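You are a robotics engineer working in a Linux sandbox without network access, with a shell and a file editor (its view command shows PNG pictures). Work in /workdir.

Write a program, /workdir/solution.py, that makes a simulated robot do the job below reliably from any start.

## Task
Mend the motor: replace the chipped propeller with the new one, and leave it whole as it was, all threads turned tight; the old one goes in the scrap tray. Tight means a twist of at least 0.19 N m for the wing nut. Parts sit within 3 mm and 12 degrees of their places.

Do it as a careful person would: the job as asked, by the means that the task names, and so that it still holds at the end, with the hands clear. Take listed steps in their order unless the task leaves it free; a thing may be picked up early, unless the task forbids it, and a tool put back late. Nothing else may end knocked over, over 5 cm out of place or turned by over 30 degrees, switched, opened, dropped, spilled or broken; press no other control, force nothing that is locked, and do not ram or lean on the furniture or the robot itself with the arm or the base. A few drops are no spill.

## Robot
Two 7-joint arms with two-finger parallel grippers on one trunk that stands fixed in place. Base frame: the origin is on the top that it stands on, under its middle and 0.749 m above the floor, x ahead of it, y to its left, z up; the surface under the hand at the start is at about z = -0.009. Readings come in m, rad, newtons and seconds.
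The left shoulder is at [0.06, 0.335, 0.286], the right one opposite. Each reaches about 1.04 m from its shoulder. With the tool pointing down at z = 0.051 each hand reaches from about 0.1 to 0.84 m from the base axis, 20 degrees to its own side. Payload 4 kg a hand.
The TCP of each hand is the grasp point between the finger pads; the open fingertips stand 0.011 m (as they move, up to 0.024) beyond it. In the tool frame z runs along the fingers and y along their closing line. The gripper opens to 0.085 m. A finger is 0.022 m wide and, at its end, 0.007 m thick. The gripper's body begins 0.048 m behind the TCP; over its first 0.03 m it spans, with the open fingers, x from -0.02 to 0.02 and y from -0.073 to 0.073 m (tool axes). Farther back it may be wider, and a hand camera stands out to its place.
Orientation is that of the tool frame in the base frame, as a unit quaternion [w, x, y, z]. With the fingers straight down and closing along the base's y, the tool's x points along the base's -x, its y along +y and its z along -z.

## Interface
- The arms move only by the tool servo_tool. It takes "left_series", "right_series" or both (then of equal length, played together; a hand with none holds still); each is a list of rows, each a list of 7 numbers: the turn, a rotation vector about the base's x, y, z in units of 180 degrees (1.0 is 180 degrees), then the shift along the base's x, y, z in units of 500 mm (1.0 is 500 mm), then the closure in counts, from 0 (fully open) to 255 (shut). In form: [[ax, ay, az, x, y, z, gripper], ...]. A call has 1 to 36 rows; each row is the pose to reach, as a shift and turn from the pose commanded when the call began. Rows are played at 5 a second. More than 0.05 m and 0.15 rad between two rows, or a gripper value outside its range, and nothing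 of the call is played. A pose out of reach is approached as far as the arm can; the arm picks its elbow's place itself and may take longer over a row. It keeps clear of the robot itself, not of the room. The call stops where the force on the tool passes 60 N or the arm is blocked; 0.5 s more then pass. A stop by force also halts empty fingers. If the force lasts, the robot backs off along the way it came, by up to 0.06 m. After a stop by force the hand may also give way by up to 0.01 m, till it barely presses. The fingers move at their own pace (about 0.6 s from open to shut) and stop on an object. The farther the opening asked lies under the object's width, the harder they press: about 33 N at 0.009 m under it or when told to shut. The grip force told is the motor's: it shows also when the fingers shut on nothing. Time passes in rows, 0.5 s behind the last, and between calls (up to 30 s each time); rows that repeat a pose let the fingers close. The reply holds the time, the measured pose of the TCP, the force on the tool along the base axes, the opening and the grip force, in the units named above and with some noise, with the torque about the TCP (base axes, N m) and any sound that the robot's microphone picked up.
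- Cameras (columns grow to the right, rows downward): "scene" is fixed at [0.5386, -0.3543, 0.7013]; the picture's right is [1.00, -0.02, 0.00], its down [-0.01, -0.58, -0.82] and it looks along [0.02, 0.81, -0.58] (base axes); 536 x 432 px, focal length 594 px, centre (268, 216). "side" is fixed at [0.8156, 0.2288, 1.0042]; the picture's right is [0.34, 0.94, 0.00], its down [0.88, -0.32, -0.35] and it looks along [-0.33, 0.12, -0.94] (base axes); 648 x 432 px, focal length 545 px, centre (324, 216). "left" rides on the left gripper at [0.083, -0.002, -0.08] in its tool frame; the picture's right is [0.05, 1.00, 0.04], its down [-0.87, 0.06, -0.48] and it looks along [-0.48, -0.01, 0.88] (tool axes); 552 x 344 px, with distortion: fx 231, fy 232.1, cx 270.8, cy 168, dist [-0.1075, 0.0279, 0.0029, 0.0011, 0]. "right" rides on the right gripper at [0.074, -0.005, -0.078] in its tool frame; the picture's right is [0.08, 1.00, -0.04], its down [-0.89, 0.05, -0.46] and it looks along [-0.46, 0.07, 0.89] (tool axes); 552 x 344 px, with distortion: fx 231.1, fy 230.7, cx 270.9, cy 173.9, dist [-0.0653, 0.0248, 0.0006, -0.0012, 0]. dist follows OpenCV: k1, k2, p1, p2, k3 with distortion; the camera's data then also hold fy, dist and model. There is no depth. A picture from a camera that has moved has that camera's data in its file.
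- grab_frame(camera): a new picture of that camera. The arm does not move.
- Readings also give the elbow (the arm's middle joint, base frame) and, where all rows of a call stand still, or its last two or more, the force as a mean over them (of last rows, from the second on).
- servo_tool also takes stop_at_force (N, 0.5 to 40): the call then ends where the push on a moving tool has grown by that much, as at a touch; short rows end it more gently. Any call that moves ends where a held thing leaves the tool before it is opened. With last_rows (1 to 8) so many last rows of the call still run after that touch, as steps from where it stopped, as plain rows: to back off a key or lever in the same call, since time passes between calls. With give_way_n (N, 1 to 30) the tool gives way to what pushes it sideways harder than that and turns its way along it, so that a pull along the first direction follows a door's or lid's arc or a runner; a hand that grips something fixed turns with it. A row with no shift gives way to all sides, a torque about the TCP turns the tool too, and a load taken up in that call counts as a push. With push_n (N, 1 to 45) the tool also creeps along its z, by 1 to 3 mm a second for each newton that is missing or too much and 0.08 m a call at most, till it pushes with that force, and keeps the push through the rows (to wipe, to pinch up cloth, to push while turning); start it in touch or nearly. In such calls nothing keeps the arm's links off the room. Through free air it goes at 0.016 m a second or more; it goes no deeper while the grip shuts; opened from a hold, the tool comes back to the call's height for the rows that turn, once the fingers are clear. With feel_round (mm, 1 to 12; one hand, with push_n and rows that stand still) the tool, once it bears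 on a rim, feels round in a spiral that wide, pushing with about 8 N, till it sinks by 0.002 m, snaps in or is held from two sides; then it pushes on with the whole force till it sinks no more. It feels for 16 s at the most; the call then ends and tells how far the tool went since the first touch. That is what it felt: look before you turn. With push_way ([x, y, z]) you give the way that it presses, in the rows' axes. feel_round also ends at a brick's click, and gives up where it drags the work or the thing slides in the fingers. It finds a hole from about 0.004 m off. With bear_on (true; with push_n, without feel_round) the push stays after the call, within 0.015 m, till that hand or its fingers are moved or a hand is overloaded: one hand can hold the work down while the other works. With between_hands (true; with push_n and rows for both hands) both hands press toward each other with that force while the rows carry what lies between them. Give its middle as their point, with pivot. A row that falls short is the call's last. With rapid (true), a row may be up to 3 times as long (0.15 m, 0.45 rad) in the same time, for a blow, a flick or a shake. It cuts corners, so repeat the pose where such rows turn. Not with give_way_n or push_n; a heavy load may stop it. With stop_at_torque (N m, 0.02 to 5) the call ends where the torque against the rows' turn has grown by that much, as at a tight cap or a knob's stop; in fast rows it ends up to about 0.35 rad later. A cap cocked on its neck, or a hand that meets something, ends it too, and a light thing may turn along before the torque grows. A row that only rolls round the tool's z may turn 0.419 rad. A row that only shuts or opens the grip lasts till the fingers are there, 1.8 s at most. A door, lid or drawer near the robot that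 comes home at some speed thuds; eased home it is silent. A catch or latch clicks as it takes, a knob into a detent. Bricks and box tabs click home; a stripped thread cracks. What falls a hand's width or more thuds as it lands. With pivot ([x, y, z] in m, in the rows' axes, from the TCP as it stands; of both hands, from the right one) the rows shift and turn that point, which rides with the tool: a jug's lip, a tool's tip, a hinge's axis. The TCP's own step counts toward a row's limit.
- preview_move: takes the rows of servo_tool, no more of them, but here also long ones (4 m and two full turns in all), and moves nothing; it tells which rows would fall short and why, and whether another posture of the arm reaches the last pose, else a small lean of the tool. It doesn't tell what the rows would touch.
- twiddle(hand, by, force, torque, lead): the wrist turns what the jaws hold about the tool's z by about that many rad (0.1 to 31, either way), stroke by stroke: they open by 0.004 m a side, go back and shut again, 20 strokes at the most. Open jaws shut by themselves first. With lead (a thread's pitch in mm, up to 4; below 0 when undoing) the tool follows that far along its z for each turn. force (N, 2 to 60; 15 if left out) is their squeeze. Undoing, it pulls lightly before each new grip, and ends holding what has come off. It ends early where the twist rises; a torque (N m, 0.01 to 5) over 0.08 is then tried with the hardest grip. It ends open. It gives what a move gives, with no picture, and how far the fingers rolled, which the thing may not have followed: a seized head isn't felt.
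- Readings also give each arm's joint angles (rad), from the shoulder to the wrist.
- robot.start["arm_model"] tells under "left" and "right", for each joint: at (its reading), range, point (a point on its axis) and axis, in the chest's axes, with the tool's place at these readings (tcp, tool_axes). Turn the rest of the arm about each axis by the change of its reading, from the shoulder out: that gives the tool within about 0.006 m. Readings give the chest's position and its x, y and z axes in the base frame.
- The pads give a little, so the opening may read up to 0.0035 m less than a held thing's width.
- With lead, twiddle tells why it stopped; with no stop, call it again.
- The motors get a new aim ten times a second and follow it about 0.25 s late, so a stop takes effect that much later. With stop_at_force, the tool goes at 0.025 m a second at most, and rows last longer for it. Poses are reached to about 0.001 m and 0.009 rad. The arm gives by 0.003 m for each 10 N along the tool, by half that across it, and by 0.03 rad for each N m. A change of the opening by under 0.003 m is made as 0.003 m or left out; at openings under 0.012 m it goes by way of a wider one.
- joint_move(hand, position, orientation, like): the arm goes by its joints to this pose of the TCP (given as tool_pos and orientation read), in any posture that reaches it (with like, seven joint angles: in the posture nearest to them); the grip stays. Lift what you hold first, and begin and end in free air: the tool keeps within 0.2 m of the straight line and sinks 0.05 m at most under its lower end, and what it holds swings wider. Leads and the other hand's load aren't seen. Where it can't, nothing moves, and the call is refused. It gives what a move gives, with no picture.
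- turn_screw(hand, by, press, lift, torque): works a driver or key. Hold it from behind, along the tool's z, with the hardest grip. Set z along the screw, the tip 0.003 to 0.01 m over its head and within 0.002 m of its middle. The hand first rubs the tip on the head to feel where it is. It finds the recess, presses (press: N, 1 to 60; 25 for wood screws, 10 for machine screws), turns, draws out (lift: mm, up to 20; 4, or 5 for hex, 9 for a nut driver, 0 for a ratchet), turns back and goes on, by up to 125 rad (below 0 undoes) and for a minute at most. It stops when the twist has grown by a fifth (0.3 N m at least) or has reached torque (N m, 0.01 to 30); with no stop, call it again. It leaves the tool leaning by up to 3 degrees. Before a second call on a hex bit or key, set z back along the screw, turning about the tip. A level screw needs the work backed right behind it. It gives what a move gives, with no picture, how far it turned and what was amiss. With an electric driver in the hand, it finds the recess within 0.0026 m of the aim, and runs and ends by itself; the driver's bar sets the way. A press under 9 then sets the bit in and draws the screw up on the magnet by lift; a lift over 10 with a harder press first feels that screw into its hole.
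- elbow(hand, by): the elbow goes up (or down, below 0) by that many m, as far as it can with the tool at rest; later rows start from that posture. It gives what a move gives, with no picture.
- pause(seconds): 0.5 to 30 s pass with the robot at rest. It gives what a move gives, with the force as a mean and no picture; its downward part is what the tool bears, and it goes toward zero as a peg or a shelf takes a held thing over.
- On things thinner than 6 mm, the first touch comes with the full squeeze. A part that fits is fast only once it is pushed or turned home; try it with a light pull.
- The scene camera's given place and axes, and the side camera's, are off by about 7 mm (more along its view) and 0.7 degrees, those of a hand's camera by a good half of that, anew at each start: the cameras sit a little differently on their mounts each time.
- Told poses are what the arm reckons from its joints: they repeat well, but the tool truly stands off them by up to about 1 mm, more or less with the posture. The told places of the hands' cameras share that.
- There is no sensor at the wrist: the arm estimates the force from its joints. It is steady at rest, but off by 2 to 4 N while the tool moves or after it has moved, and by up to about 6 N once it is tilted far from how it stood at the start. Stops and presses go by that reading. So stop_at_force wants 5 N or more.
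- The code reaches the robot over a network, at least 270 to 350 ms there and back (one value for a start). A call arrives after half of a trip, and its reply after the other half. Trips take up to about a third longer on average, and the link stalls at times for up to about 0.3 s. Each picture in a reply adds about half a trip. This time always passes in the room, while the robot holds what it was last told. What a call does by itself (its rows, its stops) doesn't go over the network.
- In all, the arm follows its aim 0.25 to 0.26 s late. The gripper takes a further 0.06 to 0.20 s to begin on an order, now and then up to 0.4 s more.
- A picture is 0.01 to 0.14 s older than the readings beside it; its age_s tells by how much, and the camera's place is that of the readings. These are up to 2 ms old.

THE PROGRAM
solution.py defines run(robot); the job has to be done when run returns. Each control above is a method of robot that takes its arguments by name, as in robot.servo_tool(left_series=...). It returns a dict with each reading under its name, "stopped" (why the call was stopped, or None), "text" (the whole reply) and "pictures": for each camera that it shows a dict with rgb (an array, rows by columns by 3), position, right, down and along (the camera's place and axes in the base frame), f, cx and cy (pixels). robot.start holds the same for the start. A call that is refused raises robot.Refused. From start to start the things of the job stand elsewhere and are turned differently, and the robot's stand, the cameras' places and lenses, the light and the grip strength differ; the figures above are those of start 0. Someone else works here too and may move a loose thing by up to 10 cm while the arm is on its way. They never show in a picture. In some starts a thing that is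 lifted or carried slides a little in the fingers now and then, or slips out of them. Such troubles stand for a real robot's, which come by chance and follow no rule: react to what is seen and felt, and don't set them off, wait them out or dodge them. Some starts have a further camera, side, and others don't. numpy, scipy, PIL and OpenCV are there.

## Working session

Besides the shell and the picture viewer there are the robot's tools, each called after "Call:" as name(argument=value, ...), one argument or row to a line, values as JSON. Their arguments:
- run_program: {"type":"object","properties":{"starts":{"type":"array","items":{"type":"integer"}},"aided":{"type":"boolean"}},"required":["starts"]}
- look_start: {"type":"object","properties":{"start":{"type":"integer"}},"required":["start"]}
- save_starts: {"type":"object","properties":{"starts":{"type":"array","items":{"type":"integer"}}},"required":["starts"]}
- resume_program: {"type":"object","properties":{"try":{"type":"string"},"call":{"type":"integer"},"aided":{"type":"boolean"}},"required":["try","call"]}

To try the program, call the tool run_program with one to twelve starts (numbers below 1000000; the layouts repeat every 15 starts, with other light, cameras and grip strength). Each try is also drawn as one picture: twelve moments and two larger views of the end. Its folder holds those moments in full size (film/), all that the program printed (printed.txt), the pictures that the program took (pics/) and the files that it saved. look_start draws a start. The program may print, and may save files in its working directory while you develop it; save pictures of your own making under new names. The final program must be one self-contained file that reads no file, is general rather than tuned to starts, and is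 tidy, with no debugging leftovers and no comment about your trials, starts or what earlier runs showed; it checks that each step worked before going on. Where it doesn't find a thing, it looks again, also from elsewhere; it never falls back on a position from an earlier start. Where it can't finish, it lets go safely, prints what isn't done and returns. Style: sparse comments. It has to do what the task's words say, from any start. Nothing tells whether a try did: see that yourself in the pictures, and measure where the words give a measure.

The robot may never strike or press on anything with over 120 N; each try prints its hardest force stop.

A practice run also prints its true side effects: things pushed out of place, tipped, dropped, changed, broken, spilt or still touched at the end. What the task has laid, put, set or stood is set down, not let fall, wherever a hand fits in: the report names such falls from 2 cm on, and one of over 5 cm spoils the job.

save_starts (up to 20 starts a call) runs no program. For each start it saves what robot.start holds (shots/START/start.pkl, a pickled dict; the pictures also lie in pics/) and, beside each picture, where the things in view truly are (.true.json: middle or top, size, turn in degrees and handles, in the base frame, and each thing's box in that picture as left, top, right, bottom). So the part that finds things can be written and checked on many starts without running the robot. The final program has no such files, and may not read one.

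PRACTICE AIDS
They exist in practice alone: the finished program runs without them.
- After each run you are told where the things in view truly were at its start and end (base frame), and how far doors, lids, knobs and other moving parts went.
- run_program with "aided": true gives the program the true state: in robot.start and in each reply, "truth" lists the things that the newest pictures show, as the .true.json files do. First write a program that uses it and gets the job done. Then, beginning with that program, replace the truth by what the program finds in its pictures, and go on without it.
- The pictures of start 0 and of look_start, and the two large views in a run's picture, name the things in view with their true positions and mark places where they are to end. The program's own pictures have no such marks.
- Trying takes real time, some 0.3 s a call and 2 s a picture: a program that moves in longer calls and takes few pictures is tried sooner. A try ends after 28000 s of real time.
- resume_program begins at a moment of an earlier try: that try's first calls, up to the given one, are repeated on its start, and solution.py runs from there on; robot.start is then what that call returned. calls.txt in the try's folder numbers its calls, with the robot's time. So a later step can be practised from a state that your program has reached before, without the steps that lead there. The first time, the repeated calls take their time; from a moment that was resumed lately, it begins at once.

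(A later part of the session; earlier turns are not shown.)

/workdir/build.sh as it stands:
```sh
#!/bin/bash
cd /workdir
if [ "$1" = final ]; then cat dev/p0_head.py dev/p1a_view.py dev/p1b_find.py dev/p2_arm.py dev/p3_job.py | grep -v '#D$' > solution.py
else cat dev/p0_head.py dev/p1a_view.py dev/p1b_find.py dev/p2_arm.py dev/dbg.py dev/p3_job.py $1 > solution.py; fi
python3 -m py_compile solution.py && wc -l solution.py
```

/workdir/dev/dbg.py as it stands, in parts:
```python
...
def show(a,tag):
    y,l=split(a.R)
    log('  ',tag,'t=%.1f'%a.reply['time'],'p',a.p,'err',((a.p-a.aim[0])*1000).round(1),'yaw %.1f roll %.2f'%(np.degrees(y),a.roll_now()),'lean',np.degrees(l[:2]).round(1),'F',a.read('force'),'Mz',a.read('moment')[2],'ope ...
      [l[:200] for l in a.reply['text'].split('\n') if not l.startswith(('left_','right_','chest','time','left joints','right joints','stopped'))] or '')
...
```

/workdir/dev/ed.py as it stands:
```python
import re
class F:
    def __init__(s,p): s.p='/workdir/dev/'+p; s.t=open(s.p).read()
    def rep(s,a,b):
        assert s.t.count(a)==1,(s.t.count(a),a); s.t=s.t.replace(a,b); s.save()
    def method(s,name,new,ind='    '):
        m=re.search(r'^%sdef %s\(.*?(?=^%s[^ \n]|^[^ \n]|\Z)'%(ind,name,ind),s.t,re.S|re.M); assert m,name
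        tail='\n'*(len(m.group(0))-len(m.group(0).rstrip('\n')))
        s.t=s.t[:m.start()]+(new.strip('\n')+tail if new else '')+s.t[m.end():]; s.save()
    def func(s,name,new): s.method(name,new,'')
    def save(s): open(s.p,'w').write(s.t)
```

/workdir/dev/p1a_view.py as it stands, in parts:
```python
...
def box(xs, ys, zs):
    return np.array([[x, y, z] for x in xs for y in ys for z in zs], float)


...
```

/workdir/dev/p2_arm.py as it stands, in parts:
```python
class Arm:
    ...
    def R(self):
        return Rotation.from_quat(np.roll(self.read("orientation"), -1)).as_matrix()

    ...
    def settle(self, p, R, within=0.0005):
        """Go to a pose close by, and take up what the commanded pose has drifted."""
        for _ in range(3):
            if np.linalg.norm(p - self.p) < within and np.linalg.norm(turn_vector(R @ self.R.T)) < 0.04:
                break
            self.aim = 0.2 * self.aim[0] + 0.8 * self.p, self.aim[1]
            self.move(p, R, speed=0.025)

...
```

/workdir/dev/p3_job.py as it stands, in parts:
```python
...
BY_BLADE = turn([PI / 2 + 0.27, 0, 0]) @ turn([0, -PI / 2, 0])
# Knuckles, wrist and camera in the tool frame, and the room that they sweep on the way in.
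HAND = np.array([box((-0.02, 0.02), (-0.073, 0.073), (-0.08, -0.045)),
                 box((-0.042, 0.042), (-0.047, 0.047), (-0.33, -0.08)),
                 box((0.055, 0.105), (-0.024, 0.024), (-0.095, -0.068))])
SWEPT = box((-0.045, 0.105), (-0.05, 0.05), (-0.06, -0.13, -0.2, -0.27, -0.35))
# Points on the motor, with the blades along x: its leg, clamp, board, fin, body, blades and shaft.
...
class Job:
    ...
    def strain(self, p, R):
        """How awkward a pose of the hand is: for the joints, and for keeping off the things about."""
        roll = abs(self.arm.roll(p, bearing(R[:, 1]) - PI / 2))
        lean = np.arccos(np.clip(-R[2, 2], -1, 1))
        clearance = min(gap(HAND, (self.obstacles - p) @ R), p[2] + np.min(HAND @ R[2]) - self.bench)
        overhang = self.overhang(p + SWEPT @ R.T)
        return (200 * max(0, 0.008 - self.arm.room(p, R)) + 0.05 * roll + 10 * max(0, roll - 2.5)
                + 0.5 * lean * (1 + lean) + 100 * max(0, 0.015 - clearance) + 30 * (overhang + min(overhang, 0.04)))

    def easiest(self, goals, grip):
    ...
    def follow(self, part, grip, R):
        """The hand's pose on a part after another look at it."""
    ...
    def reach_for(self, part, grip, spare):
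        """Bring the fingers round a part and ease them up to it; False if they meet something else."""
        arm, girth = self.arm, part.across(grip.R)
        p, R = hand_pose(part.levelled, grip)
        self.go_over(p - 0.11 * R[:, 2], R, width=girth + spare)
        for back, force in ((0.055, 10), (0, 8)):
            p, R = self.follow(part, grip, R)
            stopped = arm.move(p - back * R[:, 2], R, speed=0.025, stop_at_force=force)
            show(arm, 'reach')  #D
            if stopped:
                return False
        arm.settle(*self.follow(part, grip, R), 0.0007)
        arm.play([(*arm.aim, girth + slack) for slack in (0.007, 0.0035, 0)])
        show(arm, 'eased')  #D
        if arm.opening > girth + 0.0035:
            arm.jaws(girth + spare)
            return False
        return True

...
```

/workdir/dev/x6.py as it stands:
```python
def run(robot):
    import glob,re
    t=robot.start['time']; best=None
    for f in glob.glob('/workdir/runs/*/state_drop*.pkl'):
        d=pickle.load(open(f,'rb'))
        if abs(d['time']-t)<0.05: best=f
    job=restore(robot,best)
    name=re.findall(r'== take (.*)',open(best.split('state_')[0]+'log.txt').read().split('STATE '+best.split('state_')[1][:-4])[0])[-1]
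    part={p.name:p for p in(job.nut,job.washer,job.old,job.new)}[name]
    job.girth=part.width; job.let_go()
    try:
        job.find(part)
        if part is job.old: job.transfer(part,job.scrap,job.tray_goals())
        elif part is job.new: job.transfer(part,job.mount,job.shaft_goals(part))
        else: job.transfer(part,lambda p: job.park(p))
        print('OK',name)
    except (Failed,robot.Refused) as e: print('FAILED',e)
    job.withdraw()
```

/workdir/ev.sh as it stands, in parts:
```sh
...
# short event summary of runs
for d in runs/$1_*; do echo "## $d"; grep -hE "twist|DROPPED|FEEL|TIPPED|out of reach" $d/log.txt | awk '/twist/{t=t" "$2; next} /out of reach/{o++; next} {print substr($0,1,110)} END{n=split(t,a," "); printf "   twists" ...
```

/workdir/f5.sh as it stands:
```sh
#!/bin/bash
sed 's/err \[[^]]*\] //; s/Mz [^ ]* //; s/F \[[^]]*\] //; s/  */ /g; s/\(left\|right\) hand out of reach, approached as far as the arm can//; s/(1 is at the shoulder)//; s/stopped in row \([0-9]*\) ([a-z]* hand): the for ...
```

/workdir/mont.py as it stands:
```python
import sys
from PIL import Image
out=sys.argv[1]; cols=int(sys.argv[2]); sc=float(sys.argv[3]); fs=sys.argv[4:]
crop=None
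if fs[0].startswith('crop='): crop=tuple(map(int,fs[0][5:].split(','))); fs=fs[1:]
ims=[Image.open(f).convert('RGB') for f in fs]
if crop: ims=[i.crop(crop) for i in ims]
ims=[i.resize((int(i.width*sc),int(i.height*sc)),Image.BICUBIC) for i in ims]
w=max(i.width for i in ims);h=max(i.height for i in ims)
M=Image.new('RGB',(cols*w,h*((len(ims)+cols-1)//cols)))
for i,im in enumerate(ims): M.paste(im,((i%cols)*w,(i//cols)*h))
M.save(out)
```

```bash
cd /workdir/dev && cat > _e.py <<'EOF'
from ed import F
f=F('p3_job.py')
f.rep('''                + 0.5 * lean * (1 + lean) + 100 * max(0, 0.015 - clearance) + 30 * (overhang + min(overhang, 0.04)))
''','''                + 0.5 * lean * (1 + lean) + 100 * max(0, 0.015 - clearance) + 5 * (clearance < 0)
                + 30 * (overhang + min(overhang, 0.04)))
''')
f.rep('''# Knuckles, wrist and camera in the tool frame, and the room that they sweep on the way in.
HAND = np.array([box((-0.02, 0.02), (-0.073, 0.073), (-0.08, -0.045)),
                 box((-0.042, 0.042), (-0.047, 0.047), (-0.33, -0.08)),
                 box((0.055, 0.105), (-0.024, 0.024), (-0.095, -0.068))])
''','''# The room that knuckles, wrist and camera sweep on the way in, in the tool frame, and points round it all.
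HAND = np.array([box((-0.02, 0.02), (-0.07, 0.07), (-0.2, -0.045)),
                 box((-0.042, 0.042), (-0.047, 0.047), (-0.33, -0.08)),
                 box((0.055, 0.105), (-0.024, 0.024), (-0.2, -0.068))])
''')
EOF
python3 _e.py; cd ..; ./build.sh dev/x6.py; python3 dev/t_grip.py; for s in 424 425 426 427 428 429 431; do t=$(grep "STATE drop" runs/063_start$s/log.txt | sed 's/.*t=\([0-9.]*\).*/\1/'); for u in $t; do echo -n "$s:$(grep " $u s" runs/063_start$s/calls.txt | head -1 | cut -d' ' -f1,2) "; done; echo; grep "STATE put" runs/063_start$s/log.txt | cut -c1-30 | tr '\n' ' '; echo; done
```

```text
1541 solution.py
063_start424 motor frame [-0.027  0.046  0.016] grip [-6.5  0.  21.5] yaw 120 lean [-21. -12.] cost 5.07 strain 1.26 fgap -1.3 hgap 6.0
063_start425 motor frame [ 0.023 -0.045  0.016] grip [ 6.5  0.  21.5] yaw 150 lean [12. 21.] cost 5.13 strain 0.37 fgap -2.8 hgap 14.6
063_start426 motor frame [-0.029  0.069  0.017] grip [-8.   0.  21.5] yaw 90 lean [-63.   0.] cost 4.99 strain 2.20 fgap 2.1 hgap 8.1
063_start427 motor frame [-0.039  0.037  0.017] grip [-8.   0.  21.5] yaw -120 lean [ 55. -32.] cost 6.25 strain 2.03 fgap -0.3 hgap 6.7
063_start431 motor frame [0.03  0.029 0.017] grip [-8.   0.  21.5] yaw -60 lean [55. 32.] cost 5.37 strain 2.18 fgap 1.4 hgap 6.0
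063_start428 motor frame [0.038 0.063 0.023] grip [ 0.   0.  19.1] yaw -69 lean [-28. -11.] cost 7.94 strain 1.51 fgap -2.9 hgap 4.7
424:116 229.4 424:142 281.1 424:310 683.3 424:352 769.3 424:366 810.0 424:414 913.4 
STATE put_washer t=209.6 [ 0.4 STATE put_wing nut t=644.1 [ 1 
425:122 248.7 425:134 280.3 
STATE put_washer t=229.1 [ 0.4 STATE put_wing nut t=455.6 [ 0 
426:98 201.3 
STATE put_washer t=181.7 [-0.7 STATE put_wing nut t=418.4 [ 0 
427:116 245.8 427:136 292.4 427:163 355.5 427:216 480.1 427:252 563.4 427:276 610.8 427:321 704.7 427:345 757.8 427:392 867.3 427:428 958.4 427:444 1000.1 
STATE put_washer t=231.8 [ 0.6 STATE put_wing nut t=566.4 [ 1 
428:100 200.2 428:116 237.5 428:136 281.6 428:155 322.3 428:176 366.6 428:198 411.8 428:223 463.0 
STATE put_washer t=187.6 [ 0.6 STATE put_wing nut t=434.8 [-0 
429:110 219.5 429:134 268.7 429:158 319.6 
STATE put_washer t=200.1 [ 0.9 
431:107 253.4 431:225 551.0 431:264 654.6 431:294 734.1 431:310 780.4 431:326 827.1 431:342 873.2 431:531 1365.9 431:624 1609.0 
STATE put_washer t=529.1 [ 0.7 STATE put_wing nut t=716.1 [ 1 
```

Call:
resume_program(
  try="063_start424",
  call=142,
  aided=true,
)

```text
start 424: the program ran to its end; ended at 734 s after 186 calls; force stops 0; side effects: none; picture: runs/065_start424/film.png
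truly, at the start (base frame, m): new propeller middle [0.478, 0.155, 0.01], turned -42.0 degrees; zinc anode washer middle [0.531, 0.378, 0.101], turned 43.0 degrees; wing nut middle [0.531, 0.378, 0.117], turned -139.0 degrees; chipped propeller middle [0.531, 0.378, 0.08], turned 43.0 degrees; scrap tray top [0.667, 0.496, -0.004], turned 50.0 degrees; leaflet middle [0.368, 0.677, 0.126], turned 45.0 degrees
truly, at the end (base frame, m): new propeller middle [0.478, 0.155, 0.01], turned -42.0 degrees; zinc anode washer middle [0.676, 0.308, -0.003], turned -89.0 degrees; wing nut middle [0.616, 0.243, 0.003], turned 120.0 degrees; chipped propeller middle [0.532, 0.379, 0.08], turned 44.0 degrees; scrap tray top [0.667, 0.496, -0.004], turned 50.0 degrees; scrap tray middle [0.667, 0.496, 0.004], turned 50.0 degrees
OK washer
```

Call:
resume_program(
  try="063_start425",
  call=134,
  aided=true,
)

```text
start 425: the program ran to its end; ended at 722 s after 178 calls; force stops 0; side effects: none; picture: runs/066_start425/film.png
truly, at the start (base frame, m): new propeller middle [0.423, 0.225, 0.012], turned -171.0 degrees; zinc anode washer middle [0.467, 0.446, 0.104], turned 52.0 degrees; wing nut middle [0.467, 0.446, 0.119], turned 52.0 degrees; chipped propeller middle [0.467, 0.446, 0.082], turned 52.0 degrees; scrap tray top [0.595, 0.593, -0.001], turned 60.0 degrees; leaflet middle [0.231, 0.627, 0.128], turned 38.0 degrees
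truly, at the end (base frame, m): new propeller middle [0.423, 0.225, 0.012], turned -171.0 degrees; zinc anode washer middle [0.517, 0.436, 0.012], turned 56.0 degrees; wing nut middle [0.557, 0.311, 0.006], turned 120.0 degrees; chipped propeller middle [0.467, 0.445, 0.082], turned 57.0 degrees; scrap tray top [0.595, 0.593, -0.001], turned 60.0 degrees; scrap tray middle [0.595, 0.593, 0.006], turned 60.0 degrees; leaflet middle [0.231, 0.627, 0.128], turned 38.0 degrees
FAILED the washer could not be picked up
```

Call:
resume_program(
  try="063_start426",
  call=98,
  aided=true,
)

```text
start 426: the program ran to its end; ended at 693 s after 193 calls; force stops 0; side effects: none; picture: runs/067_start426/film.png
truly, at the start (base frame, m): new propeller middle [0.244, -0.323, 0.016], turned 113.0 degrees; zinc anode washer middle [0.209, -0.601, 0.108], turned -88.0 degrees; wing nut middle [0.209, -0.601, 0.126], turned -119.0 degrees; chipped propeller middle [0.209, -0.601, 0.086], turned -88.0 degrees; scrap tray top [0.214, -0.81, 0.002], turned -96.0 degrees; scrap tray middle [0.214, -0.81, 0.01], turned -96.0 degrees; yellow plug middle [0.396, -0.124, 0.007], turned -134.0 degrees
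truly, at the end (base frame, m): new propeller middle [0.244, -0.323, 0.016], turned 113.0 degrees; zinc anode washer middle [0.044, -0.611, 0.004], turned 103.0 degrees; wing nut middle [0.323, -0.471, 0.01], turned 179.0 degrees; chipped propeller middle [0.209, -0.601, 0.086], turned -88.0 degrees; scrap tray top [0.214, -0.81, 0.002], turned -96.0 degrees; scrap tray middle [0.214, -0.81, 0.01], turned -96.0 degrees
The washer is not where it should be; looking for it.
OK washer
```

Call:
resume_program(
  try="063_start427",
  call=163,
  aided=true,
)

```text
start 427: the program ran to its end; ended at 801 s after 167 calls; force stops 0; side effects: none; picture: runs/068_start427/film.png
truly, at the start (base frame, m): new propeller middle [0.492, 0.188, 0.012], turned -152.0 degrees; zinc anode washer middle [0.468, 0.384, 0.104], turned 47.0 degrees; wing nut middle [0.468, 0.384, 0.119], turned 47.0 degrees; chipped propeller middle [0.468, 0.384, 0.082], turned 47.0 degrees; scrap tray top [0.585, 0.554, -0.001], turned 60.0 degrees; leaflet middle [0.315, 0.633, 0.128], turned 57.0 degrees; scrap tray middle [0.585, 0.554, 0.006], turned 60.0 degrees
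truly, at the end (base frame, m): new propeller middle [0.492, 0.188, 0.012], turned -152.0 degrees; zinc anode washer middle [0.413, 0.382, 0.012], turned -129.0 degrees; wing nut middle [0.608, 0.304, 0.006], turned 120.0 degrees; chipped propeller middle [0.468, 0.384, 0.082], turned 42.0 degrees; scrap tray top [0.588, 0.559, -0.001], turned 57.0 degrees; leaflet middle [0.315, 0.633, 0.128], turned 57.0 degrees; scrap tray middle [0.588, 0.559, 0.006], turned 57.0 degrees
FAILED the washer could not be picked up
```

Call:
resume_program(
  try="063_start428",
  call=223,
  aided=true,
)

```text
start 428: the program ran to its end; ended at 849 s after 159 calls; force stops 0; side effects: none; picture: runs/069_start428/film.png
truly, at the start (base frame, m): new propeller middle [0.339, 0.211, 0.009], turned 15.0 degrees; zinc anode washer middle [0.498, 0.416, 0.1], turned 48.0 degrees; wing nut middle [0.498, 0.416, 0.118], turned -72.0 degrees; chipped propeller middle [0.498, 0.416, 0.079], turned 48.0 degrees; scrap tray top [0.606, 0.558, -0.005], turned 53.0 degrees; leaflet middle [0.209, 0.585, 0.124], turned 54.0 degrees; scrap tray middle [0.606, 0.558, 0.003], turned 53.0 degrees; yellow plug middle [0.096, 0.184, -0.001], turned -5.0 degrees
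truly, at the end (base frame, m): new propeller middle [0.339, 0.211, 0.009], turned 15.0 degrees; zinc anode washer middle [0.261, 0.332, -0.004], turned -162.0 degrees; wing nut middle [0.499, 0.255, 0.002], turned 90.0 degrees; chipped propeller middle [0.499, 0.415, 0.079], turned 48.0 degrees; scrap tray top [0.606, 0.558, -0.005], turned 53.0 degrees; scrap tray middle [0.606, 0.558, 0.003], turned 53.0 degrees
The wing nut is not where it should be; looking for it.
OK wing nut
```

Call:
resume_program(
  try="063_start429",
  call=158,
  aided=true,
)

```text
start 429: the program ran to its end; ended at 620 s after 121 calls; force stops 0; side effects: none; picture: runs/070_start429/film.png
truly, at the start (base frame, m): new propeller middle [0.247, 0.198, 0.012], turned 92.0 degrees; zinc anode washer middle [0.437, 0.33, 0.104], turned 47.0 degrees; wing nut middle [0.437, 0.33, 0.121], turned 86.0 degrees; chipped propeller middle [0.437, 0.33, 0.082], turned 47.0 degrees; scrap tray top [0.554, 0.49, -0.001], turned 31.0 degrees; leaflet middle [0.228, 0.601, 0.128], turned 30.0 degrees; scrap tray middle [0.554, 0.49, 0.006], turned 31.0 degrees
truly, at the end (base frame, m): new propeller middle [0.247, 0.198, 0.012], turned 92.0 degrees; zinc anode washer middle [0.536, 0.364, 0.008], turned 152.0 degrees; wing nut middle [0.437, 0.171, 0.006], turned 60.0 degrees; chipped propeller middle [0.437, 0.33, 0.082], turned 47.0 degrees; scrap tray top [0.556, 0.491, -0.001], turned 32.0 degrees; scrap tray middle [0.556, 0.491, 0.006], turned 32.0 degrees; leaflet middle [0.228, 0.601, 0.128], turned 30.0 degrees
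The washer is not where it should be; looking for it.
The washer is not where it should be; looking for it.
The washer is not where it should be; looking for it.
FAILED the arm was stopped: stopped in row 2 (left hand): the arm was blocked (forearm on something outside); the commanded pose is now the measured one
```

Call:
resume_program(
  try="063_start431",
  call=264,
  aided=true,
)

```text
start 431: the program ran to its end; ended at 728 s after 32 calls; force stops 0; side effects: none; picture: runs/071_start431/film.png
truly, at the start (base frame, m): new propeller middle [0.158, -0.123, 0.015], turned 176.0 degrees; zinc anode washer middle [0.23, -0.372, 0.107], turned -84.0 degrees; wing nut middle [0.23, -0.372, 0.122], turned -84.0 degrees; chipped propeller middle [0.23, -0.372, 0.085], turned -84.0 degrees; scrap tray top [0.275, -0.565, 0.002], turned -93.0 degrees; leaflet middle [0.516, -0.246, 0.131], turned -80.0 degrees; scrap tray middle [0.275, -0.565, 0.009], turned -93.0 degrees; yellow plug middle [0.367, 0.099, 0.006], turned -104.0 degrees
truly, at the end (base frame, m): new propeller middle [0.158, -0.123, 0.015], turned 176.0 degrees; zinc anode washer middle [0.262, -0.399, 0.021], turned 56.0 degrees; wing nut middle [0.325, -0.227, 0.009], turned 0.0 degrees; chipped propeller middle [0.23, -0.372, 0.085], turned -85.0 degrees; scrap tray top [0.275, -0.565, 0.002], turned -93.0 degrees; yellow plug middle [0.367, 0.099, 0.006], turned -104.0 degrees
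FAILED the arm cannot reach
```

```bash
cd /workdir && for r in 065_start424 066_start425 068_start427; do echo "=== $r"; grep "TOUCH\|force on\|BLOCKED\|closed\|DROPPED\|== " runs/$r/log.txt | ./f5.sh 130 | head -n 32; done; echo; tail -n 22 runs/070_start429/log.txt | ./f5.sh 170; tail -n 12 runs/071_start431/log.txt | ./f5.sh 220
```

```text
=== 065_start424
== take washer
 reach t=315.6 p [0.463 0.3981 0.063 ] yaw 124.1 roll -1.14 lean [-22.2 -15.2] open 0.0403 TOUCH 7
 BLOCKED at 45.0
 reach t=350.9 p [0.429 0.3146 0.09 ] yaw -123.0 roll 1.04 lean [ 52.7 -34.4] open 0.0395 TOUCH 21
 BLOCKED at 76.8
 reach t=390.3 p [0.4272 0.3158 0.0867] yaw -124.8 roll 1.00 lean [ 51.6 -36. ] open 0.04 TOUCH 21
 BLOCKED at 73.6
 go t=427.4 p [0.473 0.3828 0.0526] yaw 150.0 roll -0.65 lean [0. 0.1] open 0.0 TOUCH 33
 reach t=465.7 p [0.4622 0.3988 0.0633] yaw 123.1 roll -1.17 lean [-22.4 -14.7] open 0.0403 TOUCH 6
 BLOCKED at 45.4
 reach t=504.9 p [0.4623 0.3987 0.0634] yaw 122.7 roll -1.18 lean [-23. -14.4] open 0.0395 TOUCH 7
 BLOCKED at 45.3
 reach t=539.6 p [0.4309 0.3134 0.0879] yaw -121.9 roll 1.06 lean [ 53.6 -33.4] open 0.0408 TOUCH 21
 BLOCKED at 74.9
 go t=576.3 p [0.4735 0.383 0.0526] yaw 149.9 roll -0.65 lean [-0. -0.1] open 0.0 TOUCH 33
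 reach t=615.2 p [0.4612 0.4058 0.0645] yaw 116.2 roll -1.31 lean [-29.7 -14.5] open 0.0403 TOUCH 6
 BLOCKED at 46.7
 closed t=662.3 p [0.4628 0.3732 0.0266] yaw -137.1 roll 0.65 lean [ 42.9 -46.1] open 0.0255 
 go t=682.2 p [0.6698 0.301 0.022 ] yaw -88.4 roll 1.65 lean [ 45.8 -20.5] open 0.0255 TOUCH 17
 closed t=710.0 p [0.6786 0.3087 0.0193] yaw -150.2 roll 0.56 lean [0.1 0. ] open 0.026 
== put washer
 go t=725.7 p [0.6765 0.3076 0.019 ] yaw -155.4 roll 0.47 lean [ 0. -0.1] open 0.026 TOUCH 16
=== 066_start425
== take washer
 reach t=316.9 p [0.533 0.4178 0.0782] yaw 130.2 roll -1.05 lean [18.4 15.4] open 0.0408 TOUCH 4
 BLOCKED at 57.5
 reach t=355.8 p [0.5276 0.4269 0.0779] yaw 139.1 roll -0.91 lean [ 9.6 11.4] open 0.0396 TOUCH 5
 BLOCKED at 57.5
 reach t=394.2 p [0.5162 0.3935 0.0516] yaw -92.5 roll 1.38 lean [53.8 -2.7] open 0.0396 TOUCH 7
 BLOCKED at 33.4
 go t=432.2 p [0.5177 0.4345 0.0435] yaw 179.7 roll -0.23 lean [0.3 0.2] open 0.0 TOUCH 36
 reach t=474.9 p [0.525 0.4296 0.0773] yaw 142.4 roll -0.87 lean [7.3 9.8] open 0.0408 TOUCH 5
 BLOCKED at 57.3
 reach t=514.1 p [0.5368 0.4261 0.0783] yaw 153.1 roll -0.67 lean [10.4 21.1] open 0.0404 TOUCH 4
 BLOCKED at 57.5
 reach t=547.3 p [0.5187 0.4401 0.1157] yaw -103.5 roll 1.10 lean [-2.9 0.5] open 0.0404 TOUCH 15
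 BLOCKED at 97.0
 go t=582.7 p [0.5178 0.434 0.0427] yaw 179.7 roll -0.23 lean [0. 0.2] open 0.0 TOUCH 36
 reach t=625.3 p [0.5255 0.4295 0.0776] yaw 140.3 roll -0.91 lean [7.5 9.4] open 0.04 TOUCH 5
 BLOCKED at 57.5
 reach t=664.0 p [0.5247 0.4293 0.0772] yaw 140.9 roll -0.89 lean [7.5 9.7] open 0.0408 TOUCH 5
 BLOCKED at 57.1
 reach t=696.2 p [0.5186 0.4409 0.1156] yaw -102.3 roll 1.12 lean [-2.7 0.6] open 0.0404 TOUCH 15
 BLOCKED at 97.0
=== 068_start427
== take washer
 reach t=391.5 p [0.4009 0.3914 0.0592] yaw 135.2 roll -0.96 lean [-19. -19.1] open 0.0396 TOUCH 8
 BLOCKED at 38.7
 reach t=428.2 p [0.3676 0.3136 0.0907] yaw -125.1 roll 1.01 lean [ 51.4 -36.4] open 0.0407 TOUCH 21
 BLOCKED at 75.1
 reach t=468.5 p [0.3793 0.3093 0.0872] yaw -115.8 roll 1.19 lean [ 56.7 -27.5] open 0.0407 TOUCH 22
 BLOCKED at 71.6
 go t=506.3 p [0.4146 0.3814 0.0595] yaw 179.7 roll -0.14 lean [-0.2 -0.1] open 0.0 TOUCH 32
 reach t=542.0 p [0.3706 0.3131 0.0889] yaw -122.7 roll 1.05 lean [ 53.2 -33.9] open 0.0396 TOUCH 22
 BLOCKED at 73.3
 reach t=581.9 p [0.3815 0.3086 0.0867] yaw -114.6 roll 1.21 lean [ 57.1 -26.2] open 0.0407 TOUCH 22
 BLOCKED at 71.1
 reach t=621.1 p [0.4003 0.3943 0.0653] yaw 131.3 roll -1.03 lean [-20.1 -17.8] open 0.0403 TOUCH 7
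 BLOCKED at 44.9
 go t=659.1 p [0.4139 0.3811 0.0597] yaw 179.8 roll -0.14 lean [0.2 0.1] open 0.0 TOUCH 32
 reach t=694.9 p [0.3874 0.3064 0.0854] yaw -110.4 roll 1.28 lean [ 59.2 -22.4] open 0.0403 TOUCH 22
 BLOCKED at 69.8
 reach t=734.0 p [0.4062 0.3855 0.0605] yaw 147.3 roll -0.73 lean [ -8.1 -12.5] open 0.0396 TOUCH 8
 BLOCKED at 40.5
 reach t=770.8 p [0.3766 0.3105 0.0858] yaw -118.8 roll 1.12 lean [ 55. -30.5] open 0.0403 TOUCH 22
 BLOCKED at 70.1

STATE drop496 t=496.0 [ 0.703 0.579 0.248 1.419 -0.026 1.754 0.202]
part_in washer #29 [0.2572 0.5304 0.0142] yaw 1.3 tilt 26.8 score 0.38 ERR [-278.8 166.4 6.2] yaw 29.3 tilt 90
part_in washer #29 [0.3465 0.4141 0.0288] yaw 39.8 tilt 88.2 score 0.60 ERR [-189.5 50.1 20.8] yaw 67.8 tilt 90
part_in washer #32 [0.2582 0.5248 0.0177] yaw 5.9 tilt 0.0 score 0.40 ERR [-277.8 160.8 9.7] yaw 33.9 tilt 90
part_in washer #32 [0.228 0.5481 0.0191] yaw 2.4 tilt 117.2 score 0.57 ERR [-308. 184.1 11.1] yaw 30.4 tilt 90
part_in washer #35 [0.3631 0.6501 0.004 ] yaw 2.4 tilt 14.9 score 0.44 ERR [-172.9 286.1 -4. ] yaw 30.4 tilt 90
part_in washer #35 [0.4406 0.2963 0.0224] yaw 4.6 tilt 91.4 score 0.59 ERR [-95.4 -67.7 14.4] yaw 32.6 tilt 90
== take washer
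 go t=555.7 p [0.4492 0.192 0.1782] yaw -85.3 roll 1.99 lean [55.2 4.6] open 0.0396 
again washer #36 [0.4435 0.2961 0.0224] yaw 10.0 tilt 87.5 score 0.36 ERR [-92.5 -67.9 14.4] yaw 38.0 tilt 90
 reach t=562.1 p [0.448 0.2378 0.0633] yaw -85.3 roll 1.89 lean [55.2 4.6] open 0.0396 
again washer #37 [0.4459 0.2961 0.0224] yaw 15.0 tilt 88.0 score 0.31 ERR [-90.1 -67.9 14.4] yaw 43.0 tilt 90
 reach t=565.6 p [0.4476 0.272 0.0373] yaw -85.4 roll 1.80 lean [55. 4.6] open 0.0399 TOUCH 11
 BLOCKED at 19.3
 go t=567.6 p [0.4541 0.1952 0.0915] yaw -85.4 roll 1.98 lean [55.1 4.4] open 0.0396 
 go t=569.7 p [0.454 0.1951 0.1783] yaw -85.4 roll 1.98 lean [55. 4.4] open 0.0396 
part_in washer #40 [0.4352 0.1876 0.0079] yaw 18.3 tilt 38.4 score 0.38 ERR [-100.8 -176.4 -0.1] yaw 46.3 tilt 90
part_in washer #40 [0.5341 0.363 0.0276] yaw 146.8 tilt 77.8 score 0.47 ERR [-1.9 -1. 19.6] yaw -5.2 tilt 90
part_in washer #43 [0.2369 0.2023 0.0213] yaw -0.2 tilt 18.6 score 0.41 ERR [-299.1 -161.7 13.3] yaw 27.8 tilt 90
part_in washer #43 [0.5373 0.3645 0.0105] yaw 154.8 tilt 84.2 score 0.65 ERR [1.3 0.5 2.5] yaw 2.8 tilt 90
 go t=616.3 p [0.5711 0.4341 0.1885] yaw 75.4 roll -2.03 lean [-36.5 17.2] open 0.0403 stopped in row 36 (left hand): the arm was blocked (forearm on something outside); 
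 go t=617.5 p [0.5693 0.4335 0.1907] yaw 75.4 roll -2.03 lean [-36.6 17.7] open 0.0403 stopped in row 2 (left hand): the arm was blocked (forearm on something outside); t
part_in washer #5 [0.4568 0.3047 0.0001] yaw 6.9 tilt 112.9 score 0.57 ERR [194.8 703.7 -20.9] yaw -49.1 tilt 90
part_in washer #8 [0.3119 0.4406 0.0132] yaw -7.7 tilt 0.0 score 0.47 ERR [ 49.9 839.6 -7.8] yaw -63.7 tilt 90
part_in washer #8 [0.393 0.4469 0.0217] yaw 98.8 tilt 81.1 score 0.72 ERR [131. 845.9 0.7] yaw 42.8 tilt 90
STATE lambda_washer t=716.6 [ 0.984 1.04 -0.714 0.124 0.672 2.005 1.909]
== take washer
 go t=719.5 p [0.3951 0.2239 0.3258] yaw -11.3 roll 1.92 lean [ 0.7 -0.2] open 0.0329 [': row 2 (row 2: the arm would meet the other arm; short by 0.013 m and 0.07 rad)']
 go t=720.6 p [0.3951 0.2239 0.3258] yaw -11.3 roll 1.92 lean [ 0.7 -0.2] open 0.0329 [': row 1 (row 1: the arm is stretched; short by 0.012 m and 0.0 rad)']
 go t=721.7 p [0.3951 0.2239 0.3258] yaw -11.3 roll 1.92 lean [ 0.7 -0.2] open 0.0329 [': row 1 (row 1: the arm would meet the other arm; short by 0.006 m and 0.035 rad)']
 go t=722.8 p [0.3951 0.2239 0.3258] yaw -11.3 roll 1.92 lean [ 0.7 -0.2] open 0.0329 [': row 1 (row 1: the arm is stretched; short by 0.012 m and 0.0 rad)']
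 go t=723.8 p [0.3951 0.2239 0.3258] yaw -11.3 roll 1.92 lean [ 0.7 -0.2] open 0.0329 [': row 1 (row 1: the arm would meet the other arm; short by 0.006 m and 0.035 rad)']
 go t=724.9 p [0.3951 0.2239 0.3258] yaw -11.3 roll 1.92 lean [ 0.7 -0.2] open 0.0329 [': row 1 (row 1: the arm is stretched; short by 0.012 m and 0.0 rad)']
 go t=726.2 p [0.3958 0.2236 0.3296] yaw -11.3 roll 1.92 lean [ 0.7 -0.2] open 0.0329 [': row 2 (row 2: joint 4, 6 at its end ; short by 0.019 m and 0.0 rad)']
```

```bash
cd /workdir/dev && cat > _e.py <<'EOF'
from ed import F
f=F('p3_job.py')
f.rep('''        for back, force in ((0.055, 10), (0, 8)):
''','''        for back in (0.11, 0.055, 0) if R[2, 2] > -0.9 else (0.055, 0):
''')
f.rep("speed=0.025, stop_at_force=force)\n            show(arm, 'reach')","speed=0.025, stop_at_force=10 if back else 8)\n            show(arm, 'reach')")
EOF
python3 _e.py; cd ..; ./build.sh dev/x6.py
```

```text
1541 solution.py
```

Call:
resume_program(
  try="063_start427",
  call=163,
  aided=true,
)

```text
start 427: the program ran to its end; ended at 850 s after 189 calls; force stops 0; side effects: none; picture: runs/072_start427/film.png
truly, at the start (base frame, m): new propeller middle [0.492, 0.188, 0.012], turned -152.0 degrees; zinc anode washer middle [0.468, 0.384, 0.104], turned 47.0 degrees; wing nut middle [0.468, 0.384, 0.119], turned 47.0 degrees; chipped propeller middle [0.468, 0.384, 0.082], turned 47.0 degrees; scrap tray top [0.585, 0.554, -0.001], turned 60.0 degrees; leaflet middle [0.315, 0.633, 0.128], turned 57.0 degrees; scrap tray middle [0.585, 0.554, 0.006], turned 60.0 degrees
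truly, at the end (base frame, m): new propeller middle [0.492, 0.188, 0.012], turned -152.0 degrees; zinc anode washer middle [0.413, 0.382, 0.012], turned -129.0 degrees; wing nut middle [0.608, 0.304, 0.006], turned 120.0 degrees; chipped propeller middle [0.468, 0.384, 0.082], turned 52.0 degrees; scrap tray top [0.588, 0.559, -0.001], turned 57.0 degrees; leaflet middle [0.315, 0.633, 0.128], turned 57.0 degrees; scrap tray middle [0.588, 0.559, 0.006], turned 57.0 degrees
FAILED the washer could not be picked up
```

Call:
resume_program(
  try="063_start424",
  call=142,
  aided=true,
)

```text
start 424: the program ran to its end; ended at 434 s after 72 calls; force stops 0; side effects: none; picture: runs/073_start424/film.png
truly, at the start (base frame, m): new propeller middle [0.478, 0.155, 0.01], turned -42.0 degrees; zinc anode washer middle [0.531, 0.378, 0.101], turned 43.0 degrees; wing nut middle [0.531, 0.378, 0.117], turned -139.0 degrees; chipped propeller middle [0.531, 0.378, 0.08], turned 43.0 degrees; scrap tray top [0.667, 0.496, -0.004], turned 50.0 degrees; leaflet middle [0.368, 0.677, 0.126], turned 45.0 degrees
truly, at the end (base frame, m): new propeller middle [0.478, 0.155, 0.01], turned -42.0 degrees; zinc anode washer middle [0.677, 0.308, -0.003], turned -77.0 degrees; wing nut middle [0.616, 0.243, 0.003], turned 120.0 degrees; chipped propeller middle [0.531, 0.378, 0.08], turned 41.0 degrees; scrap tray top [0.667, 0.496, -0.004], turned 50.0 degrees; scrap tray middle [0.667, 0.496, 0.004], turned 50.0 degrees
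OK washer
```

```bash
cd /workdir && grep "TOUCH\|force on\|BLOCKED\|closed\|eased\|DROPPED\|== " runs/072_start427/log.txt | sed 's/err \[[^]]*\] //; s/stopped in row/ROW/' | cut -c1-150 | head -n 32; ls runs/072_start427/pics | grep png | sed -n 8,16p
```

```text
== take washer
   reach t=390.9 p [0.4039 0.3881 0.0609] yaw 141.5 roll -0.84 lean [-11. -14.] F [-1.1 -0.3  1.9] Mz 0.14 open 0.0396 ROW 8 (left hand): the force on
   BLOCKED at 40.7
   reach t=435.6 p [0.4    0.36   0.0327] yaw -122.7 roll 0.90 lean [ 52.6 -34.3] F [ 1.9 -1.4  0.3] Mz 0.34 open 0.0407 ROW 12 (left hand): the force
   BLOCKED at 17.0
   reach t=484.2 p [0.4036 0.3613 0.0309] yaw -113.3 roll 1.08 lean [ 57.6 -25.1] F [ 0.8 -1.2  0.6] Mz 0.26 open 0.0411 ROW 13 (left hand): the force
   BLOCKED at 15.3
   go t=522.8 p [0.4136 0.3812 0.057 ] yaw 179.8 roll -0.14 lean [-0.3  0.2] F [ 0.6 -0.6  1.6] Mz 0.01 open 0.0 ROW 32 (left hand): the force on the 
   reach t=563.1 p [0.4039 0.3876 0.0613] yaw 142.3 roll -0.83 lean [-11.2 -14. ] F [ 1.3 -1.5 -0.2] Mz 0.14 open 0.04 ROW 8 (left hand): the force on
   BLOCKED at 41.0
   reach t=608.0 p [0.4    0.3615 0.0315] yaw -126.3 roll 0.84 lean [ 50.3 -37.5] F [ 1.8 -0.3  0. ] Mz 0.16 open 0.0403 ROW 12 (left hand): the force
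   BLOCKED at 15.7
   reach t=657.0 p [0.4025 0.3555 0.0324] yaw -115.2 roll 1.06 lean [ 56.5 -26.9] F [ 0.9 -1.5  0.7] Mz 0.69 open 0.0403 ROW 12 (left hand): the force
   BLOCKED at 16.6
   go t=695.6 p [0.4144 0.3798 0.057 ] yaw 179.8 roll -0.14 lean [-0.6  0.5] F [ 1.9 -0.1  0.6] Mz -0.1 open 0.0 ROW 32 (left hand): the force on the 
   reach t=736.0 p [0.405  0.3854 0.0596] yaw 144.8 roll -0.78 lean [ -9.  -11.4] F [-0.8  0.6  1.1] Mz 0.0 open 0.0403 ROW 8 (left hand): the force o
   BLOCKED at 39.4
   reach t=780.2 p [0.401  0.3574 0.0346] yaw -120.0 roll 0.98 lean [ 54.  -31.6] F [ 1.7 -0.8  0.8] Mz 0.26 open 0.0396 ROW 11 (left hand): the force
   BLOCKED at 18.8
   reach t=820.7 p [0.403  0.3898 0.0631] yaw 139.4 roll -0.88 lean [-13.8 -15.3] F [-0.7 -2.2  0.8] Mz 0.08 open 0.0396 ROW 8 (left hand): the force 
   BLOCKED at 42.5
229_left.png
233_left.png
235_left.png
237_left.png
245_left.png
247_left.png
249_left.png
253_left.png
255_left.png
```

```bash
cd /workdir/dev && cat > _e.py <<'EOF'
from ed import F
f=F('p3_job.py')
f.rep('''            if stopped:
                return False
        arm.settle(*self.follow(part, grip, R), 0.0007)
''','''            if stopped and np.linalg.norm(arm.p - p) > 0.003:
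                return False
        if not stopped:
            arm.settle(*self.follow(part, grip, R), 0.0007)
''')
EOF
python3 _e.py; cd ..; ./build.sh dev/x6.py
```

```text
1542 solution.py
```

Call:
resume_program(
  try="063_start427",
  call=163,
  aided=true,
)

```text
start 427: the program ran to its end; ended at 866 s after 198 calls; force stops 0; side effects: none; picture: runs/074_start427/film.png
truly, at the start (base frame, m): new propeller middle [0.492, 0.188, 0.012], turned -152.0 degrees; zinc anode washer middle [0.468, 0.384, 0.104], turned 47.0 degrees; wing nut middle [0.468, 0.384, 0.119], turned 47.0 degrees; chipped propeller middle [0.468, 0.384, 0.082], turned 47.0 degrees; scrap tray top [0.585, 0.554, -0.001], turned 60.0 degrees; leaflet middle [0.315, 0.633, 0.128], turned 57.0 degrees; scrap tray middle [0.585, 0.554, 0.006], turned 60.0 degrees
truly, at the end (base frame, m): new propeller middle [0.492, 0.188, 0.012], turned -152.0 degrees; zinc anode washer middle [0.417, 0.393, 0.012], turned -120.0 degrees; wing nut middle [0.608, 0.304, 0.006], turned 120.0 degrees; chipped propeller middle [0.468, 0.384, 0.082], turned 52.0 degrees; scrap tray top [0.588, 0.559, -0.001], turned 57.0 degrees; leaflet middle [0.315, 0.633, 0.128], turned 57.0 degrees; scrap tray middle [0.588, 0.559, 0.006], turned 57.0 degrees
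FAILED the washer could not be picked up
```

```bash
cd /workdir && grep -B1 "TOUCH\|force on\|BLOCKED\|closed\|eased\|DROPPED\|== " runs/074_start427/log.txt | ./f5.sh 140 | grep -v "^--" | head -n 50; ls runs/074_start427/pics | grep png | tr '\n' ' '
```

```text
STATE lambda_washer t=378.9 [-0.757 0.314 -0.771 1.906 0.251 1.021 1.744]
== take washer
again washer #5 [0.4127 0.3806 0.0122] yaw -0.5 tilt 0.0 score 0.75 ERR [-0.3 -1.4 0.2] yaw -51.5 tilt 0
 reach t=400.0 p [0.4003 0.3592 0.0332] yaw -121.8 roll 0.94 lean [ 53.5 -33.1] open 0.0396 TOUCH 12
 BLOCKED at 17.6
again washer #10 [0.4128 0.3811 0.0122] yaw -19.2 tilt 0.0 score 0.76 ERR [-0.2 -0.9 0.2] yaw -70.2 tilt 0
 reach t=440.4 p [0.4042 0.3878 0.0594] yaw 142.1 roll -0.83 lean [-10.9 -14.3] open 0.0407 TOUCH 8
 BLOCKED at 39.2
again washer #16 [0.4131 0.3804 0.0122] yaw -1.0 tilt 0.0 score 0.72 ERR [ 0.1 -1.6 0.2] yaw -52.0 tilt 0
 reach t=484.7 p [0.4004 0.3583 0.0346] yaw -119.8 roll 0.97 lean [ 54.6 -31.2] open 0.0403 TOUCH 11
 BLOCKED at 19.0
 go t=516.3 p [0.4132 0.3814 0.1772] yaw 179.9 roll -0.14 lean [0.1 0.2] open 0.0 
 go t=523.7 p [0.4136 0.3814 0.0571] yaw 179.9 roll -0.14 lean [0. 0.1] open 0.0 TOUCH 33
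again washer #25 [0.4132 0.3805 0.0122] yaw 1.4 tilt 0.0 score 0.70 ERR [ 0.2 -1.5 0.2] yaw -49.6 tilt 0
 reach t=567.8 p [0.4012 0.3549 0.0353] yaw -113.9 roll 1.08 lean [ 57.5 -25.4] open 0.04 TOUCH 11
 BLOCKED at 19.7
again washer #30 [0.4126 0.3812 0.0122] yaw 17.9 tilt 0.0 score 0.80 ERR [-0.4 -0.8 0.2] yaw -33.1 tilt 0
 reach t=607.6 p [0.401 0.3933 0.0652] yaw 136.7 roll -0.94 lean [-16.2 -17.7] open 0.0403 TOUCH 7
 BLOCKED at 44.7
again washer #36 [0.4133 0.3806 0.0122] yaw 13.2 tilt 0.0 score 0.56 ERR [ 0.3 -1.4 0.2] yaw -37.8 tilt 0
 reach t=652.7 p [0.4022 0.3529 0.0355] yaw -110.5 roll 1.15 lean [ 59.2 -21.9] open 0.04 TOUCH 11
 BLOCKED at 19.9
 go t=684.1 p [0.4132 0.381 0.1772] yaw -180.0 roll -0.14 lean [-0.1 0.3] open 0.0 
 go t=691.5 p [0.4137 0.381 0.0565] yaw 179.9 roll -0.14 lean [-0.2 0.2] open 0.0 TOUCH 33
again washer #44 [0.4129 0.3811 0.0122] yaw 16.1 tilt 0.0 score 0.76 ERR [-0.1 -0.9 0.2] yaw -34.9 tilt 0
 reach t=732.6 p [0.4019 0.3925 0.0651] yaw 136.2 roll -0.95 lean [-16.3 -17.6] open 0.0403 TOUCH 7
 BLOCKED at 44.5
again washer #50 [0.4128 0.3806 0.0122] yaw -10.6 tilt 0.0 score 0.79 ERR [-0.2 -1.4 0.2] yaw -61.6 tilt 0
 reach t=777.8 p [0.3995 0.3623 0.0316] yaw -126.5 roll 0.84 lean [ 50.6 -37.4] open 0.04 TOUCH 12
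 BLOCKED at 16.0
again washer #57 [0.4125 0.3807 0.0122] yaw -6.6 tilt 0.0 score 0.69 ERR [-0.5 -1.3 0.2] yaw -57.6 tilt 0
 eased t=833.3 p [0.4021 0.3656 0.0336] yaw -117.3 roll 1.01 lean [ 55.8 -28.7] open 0.0278 
 closed t=834.8 p [0.4019 0.3649 0.0333] yaw -117.3 roll 1.01 lean [ 55.8 -28.7] open 0.0 
 BLOCKED at -10.0
207_left.png 209_left.png 212_left.png 215_left.png 217_left.png 220_left.png 227_left.png 230_left.png 232_left.png 235_left.png 237_left.png 245_left.png 247_left.png 249_left.png 253_left.png 255_left.png 257_left.png 265_left.png 267_left.png 269_left.png 278_left.png 280_left.png 282_left.png 286_left.png 288_left.png 290_left.png 297_left.png 300_left.png 302_left.png 305_left.png 307_left.png 315_left.png 317_left.png 319_left.png 322_left.png 324_left.png 326_left.png 334_left.png 336_left.png 338_left.png 347_left.png 349_left.png 351_left.png 354_left.png 357_left.png 364_left.png 366_left.png 368_left.png 371_left.png 374_left.png 376_left.png 383_left.png 385_left.png 387_left.png 391_left.png 393_left.png 395_left.png 397_left.png 409_left.png 411_left.png 414_left.png 
```

```bash
cd /workdir && python3 mont.py /tmp/m.png 2 1.6 runs/074_start427/pics/{237,220,395,397}_left.png
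```

```text
(no output)
```

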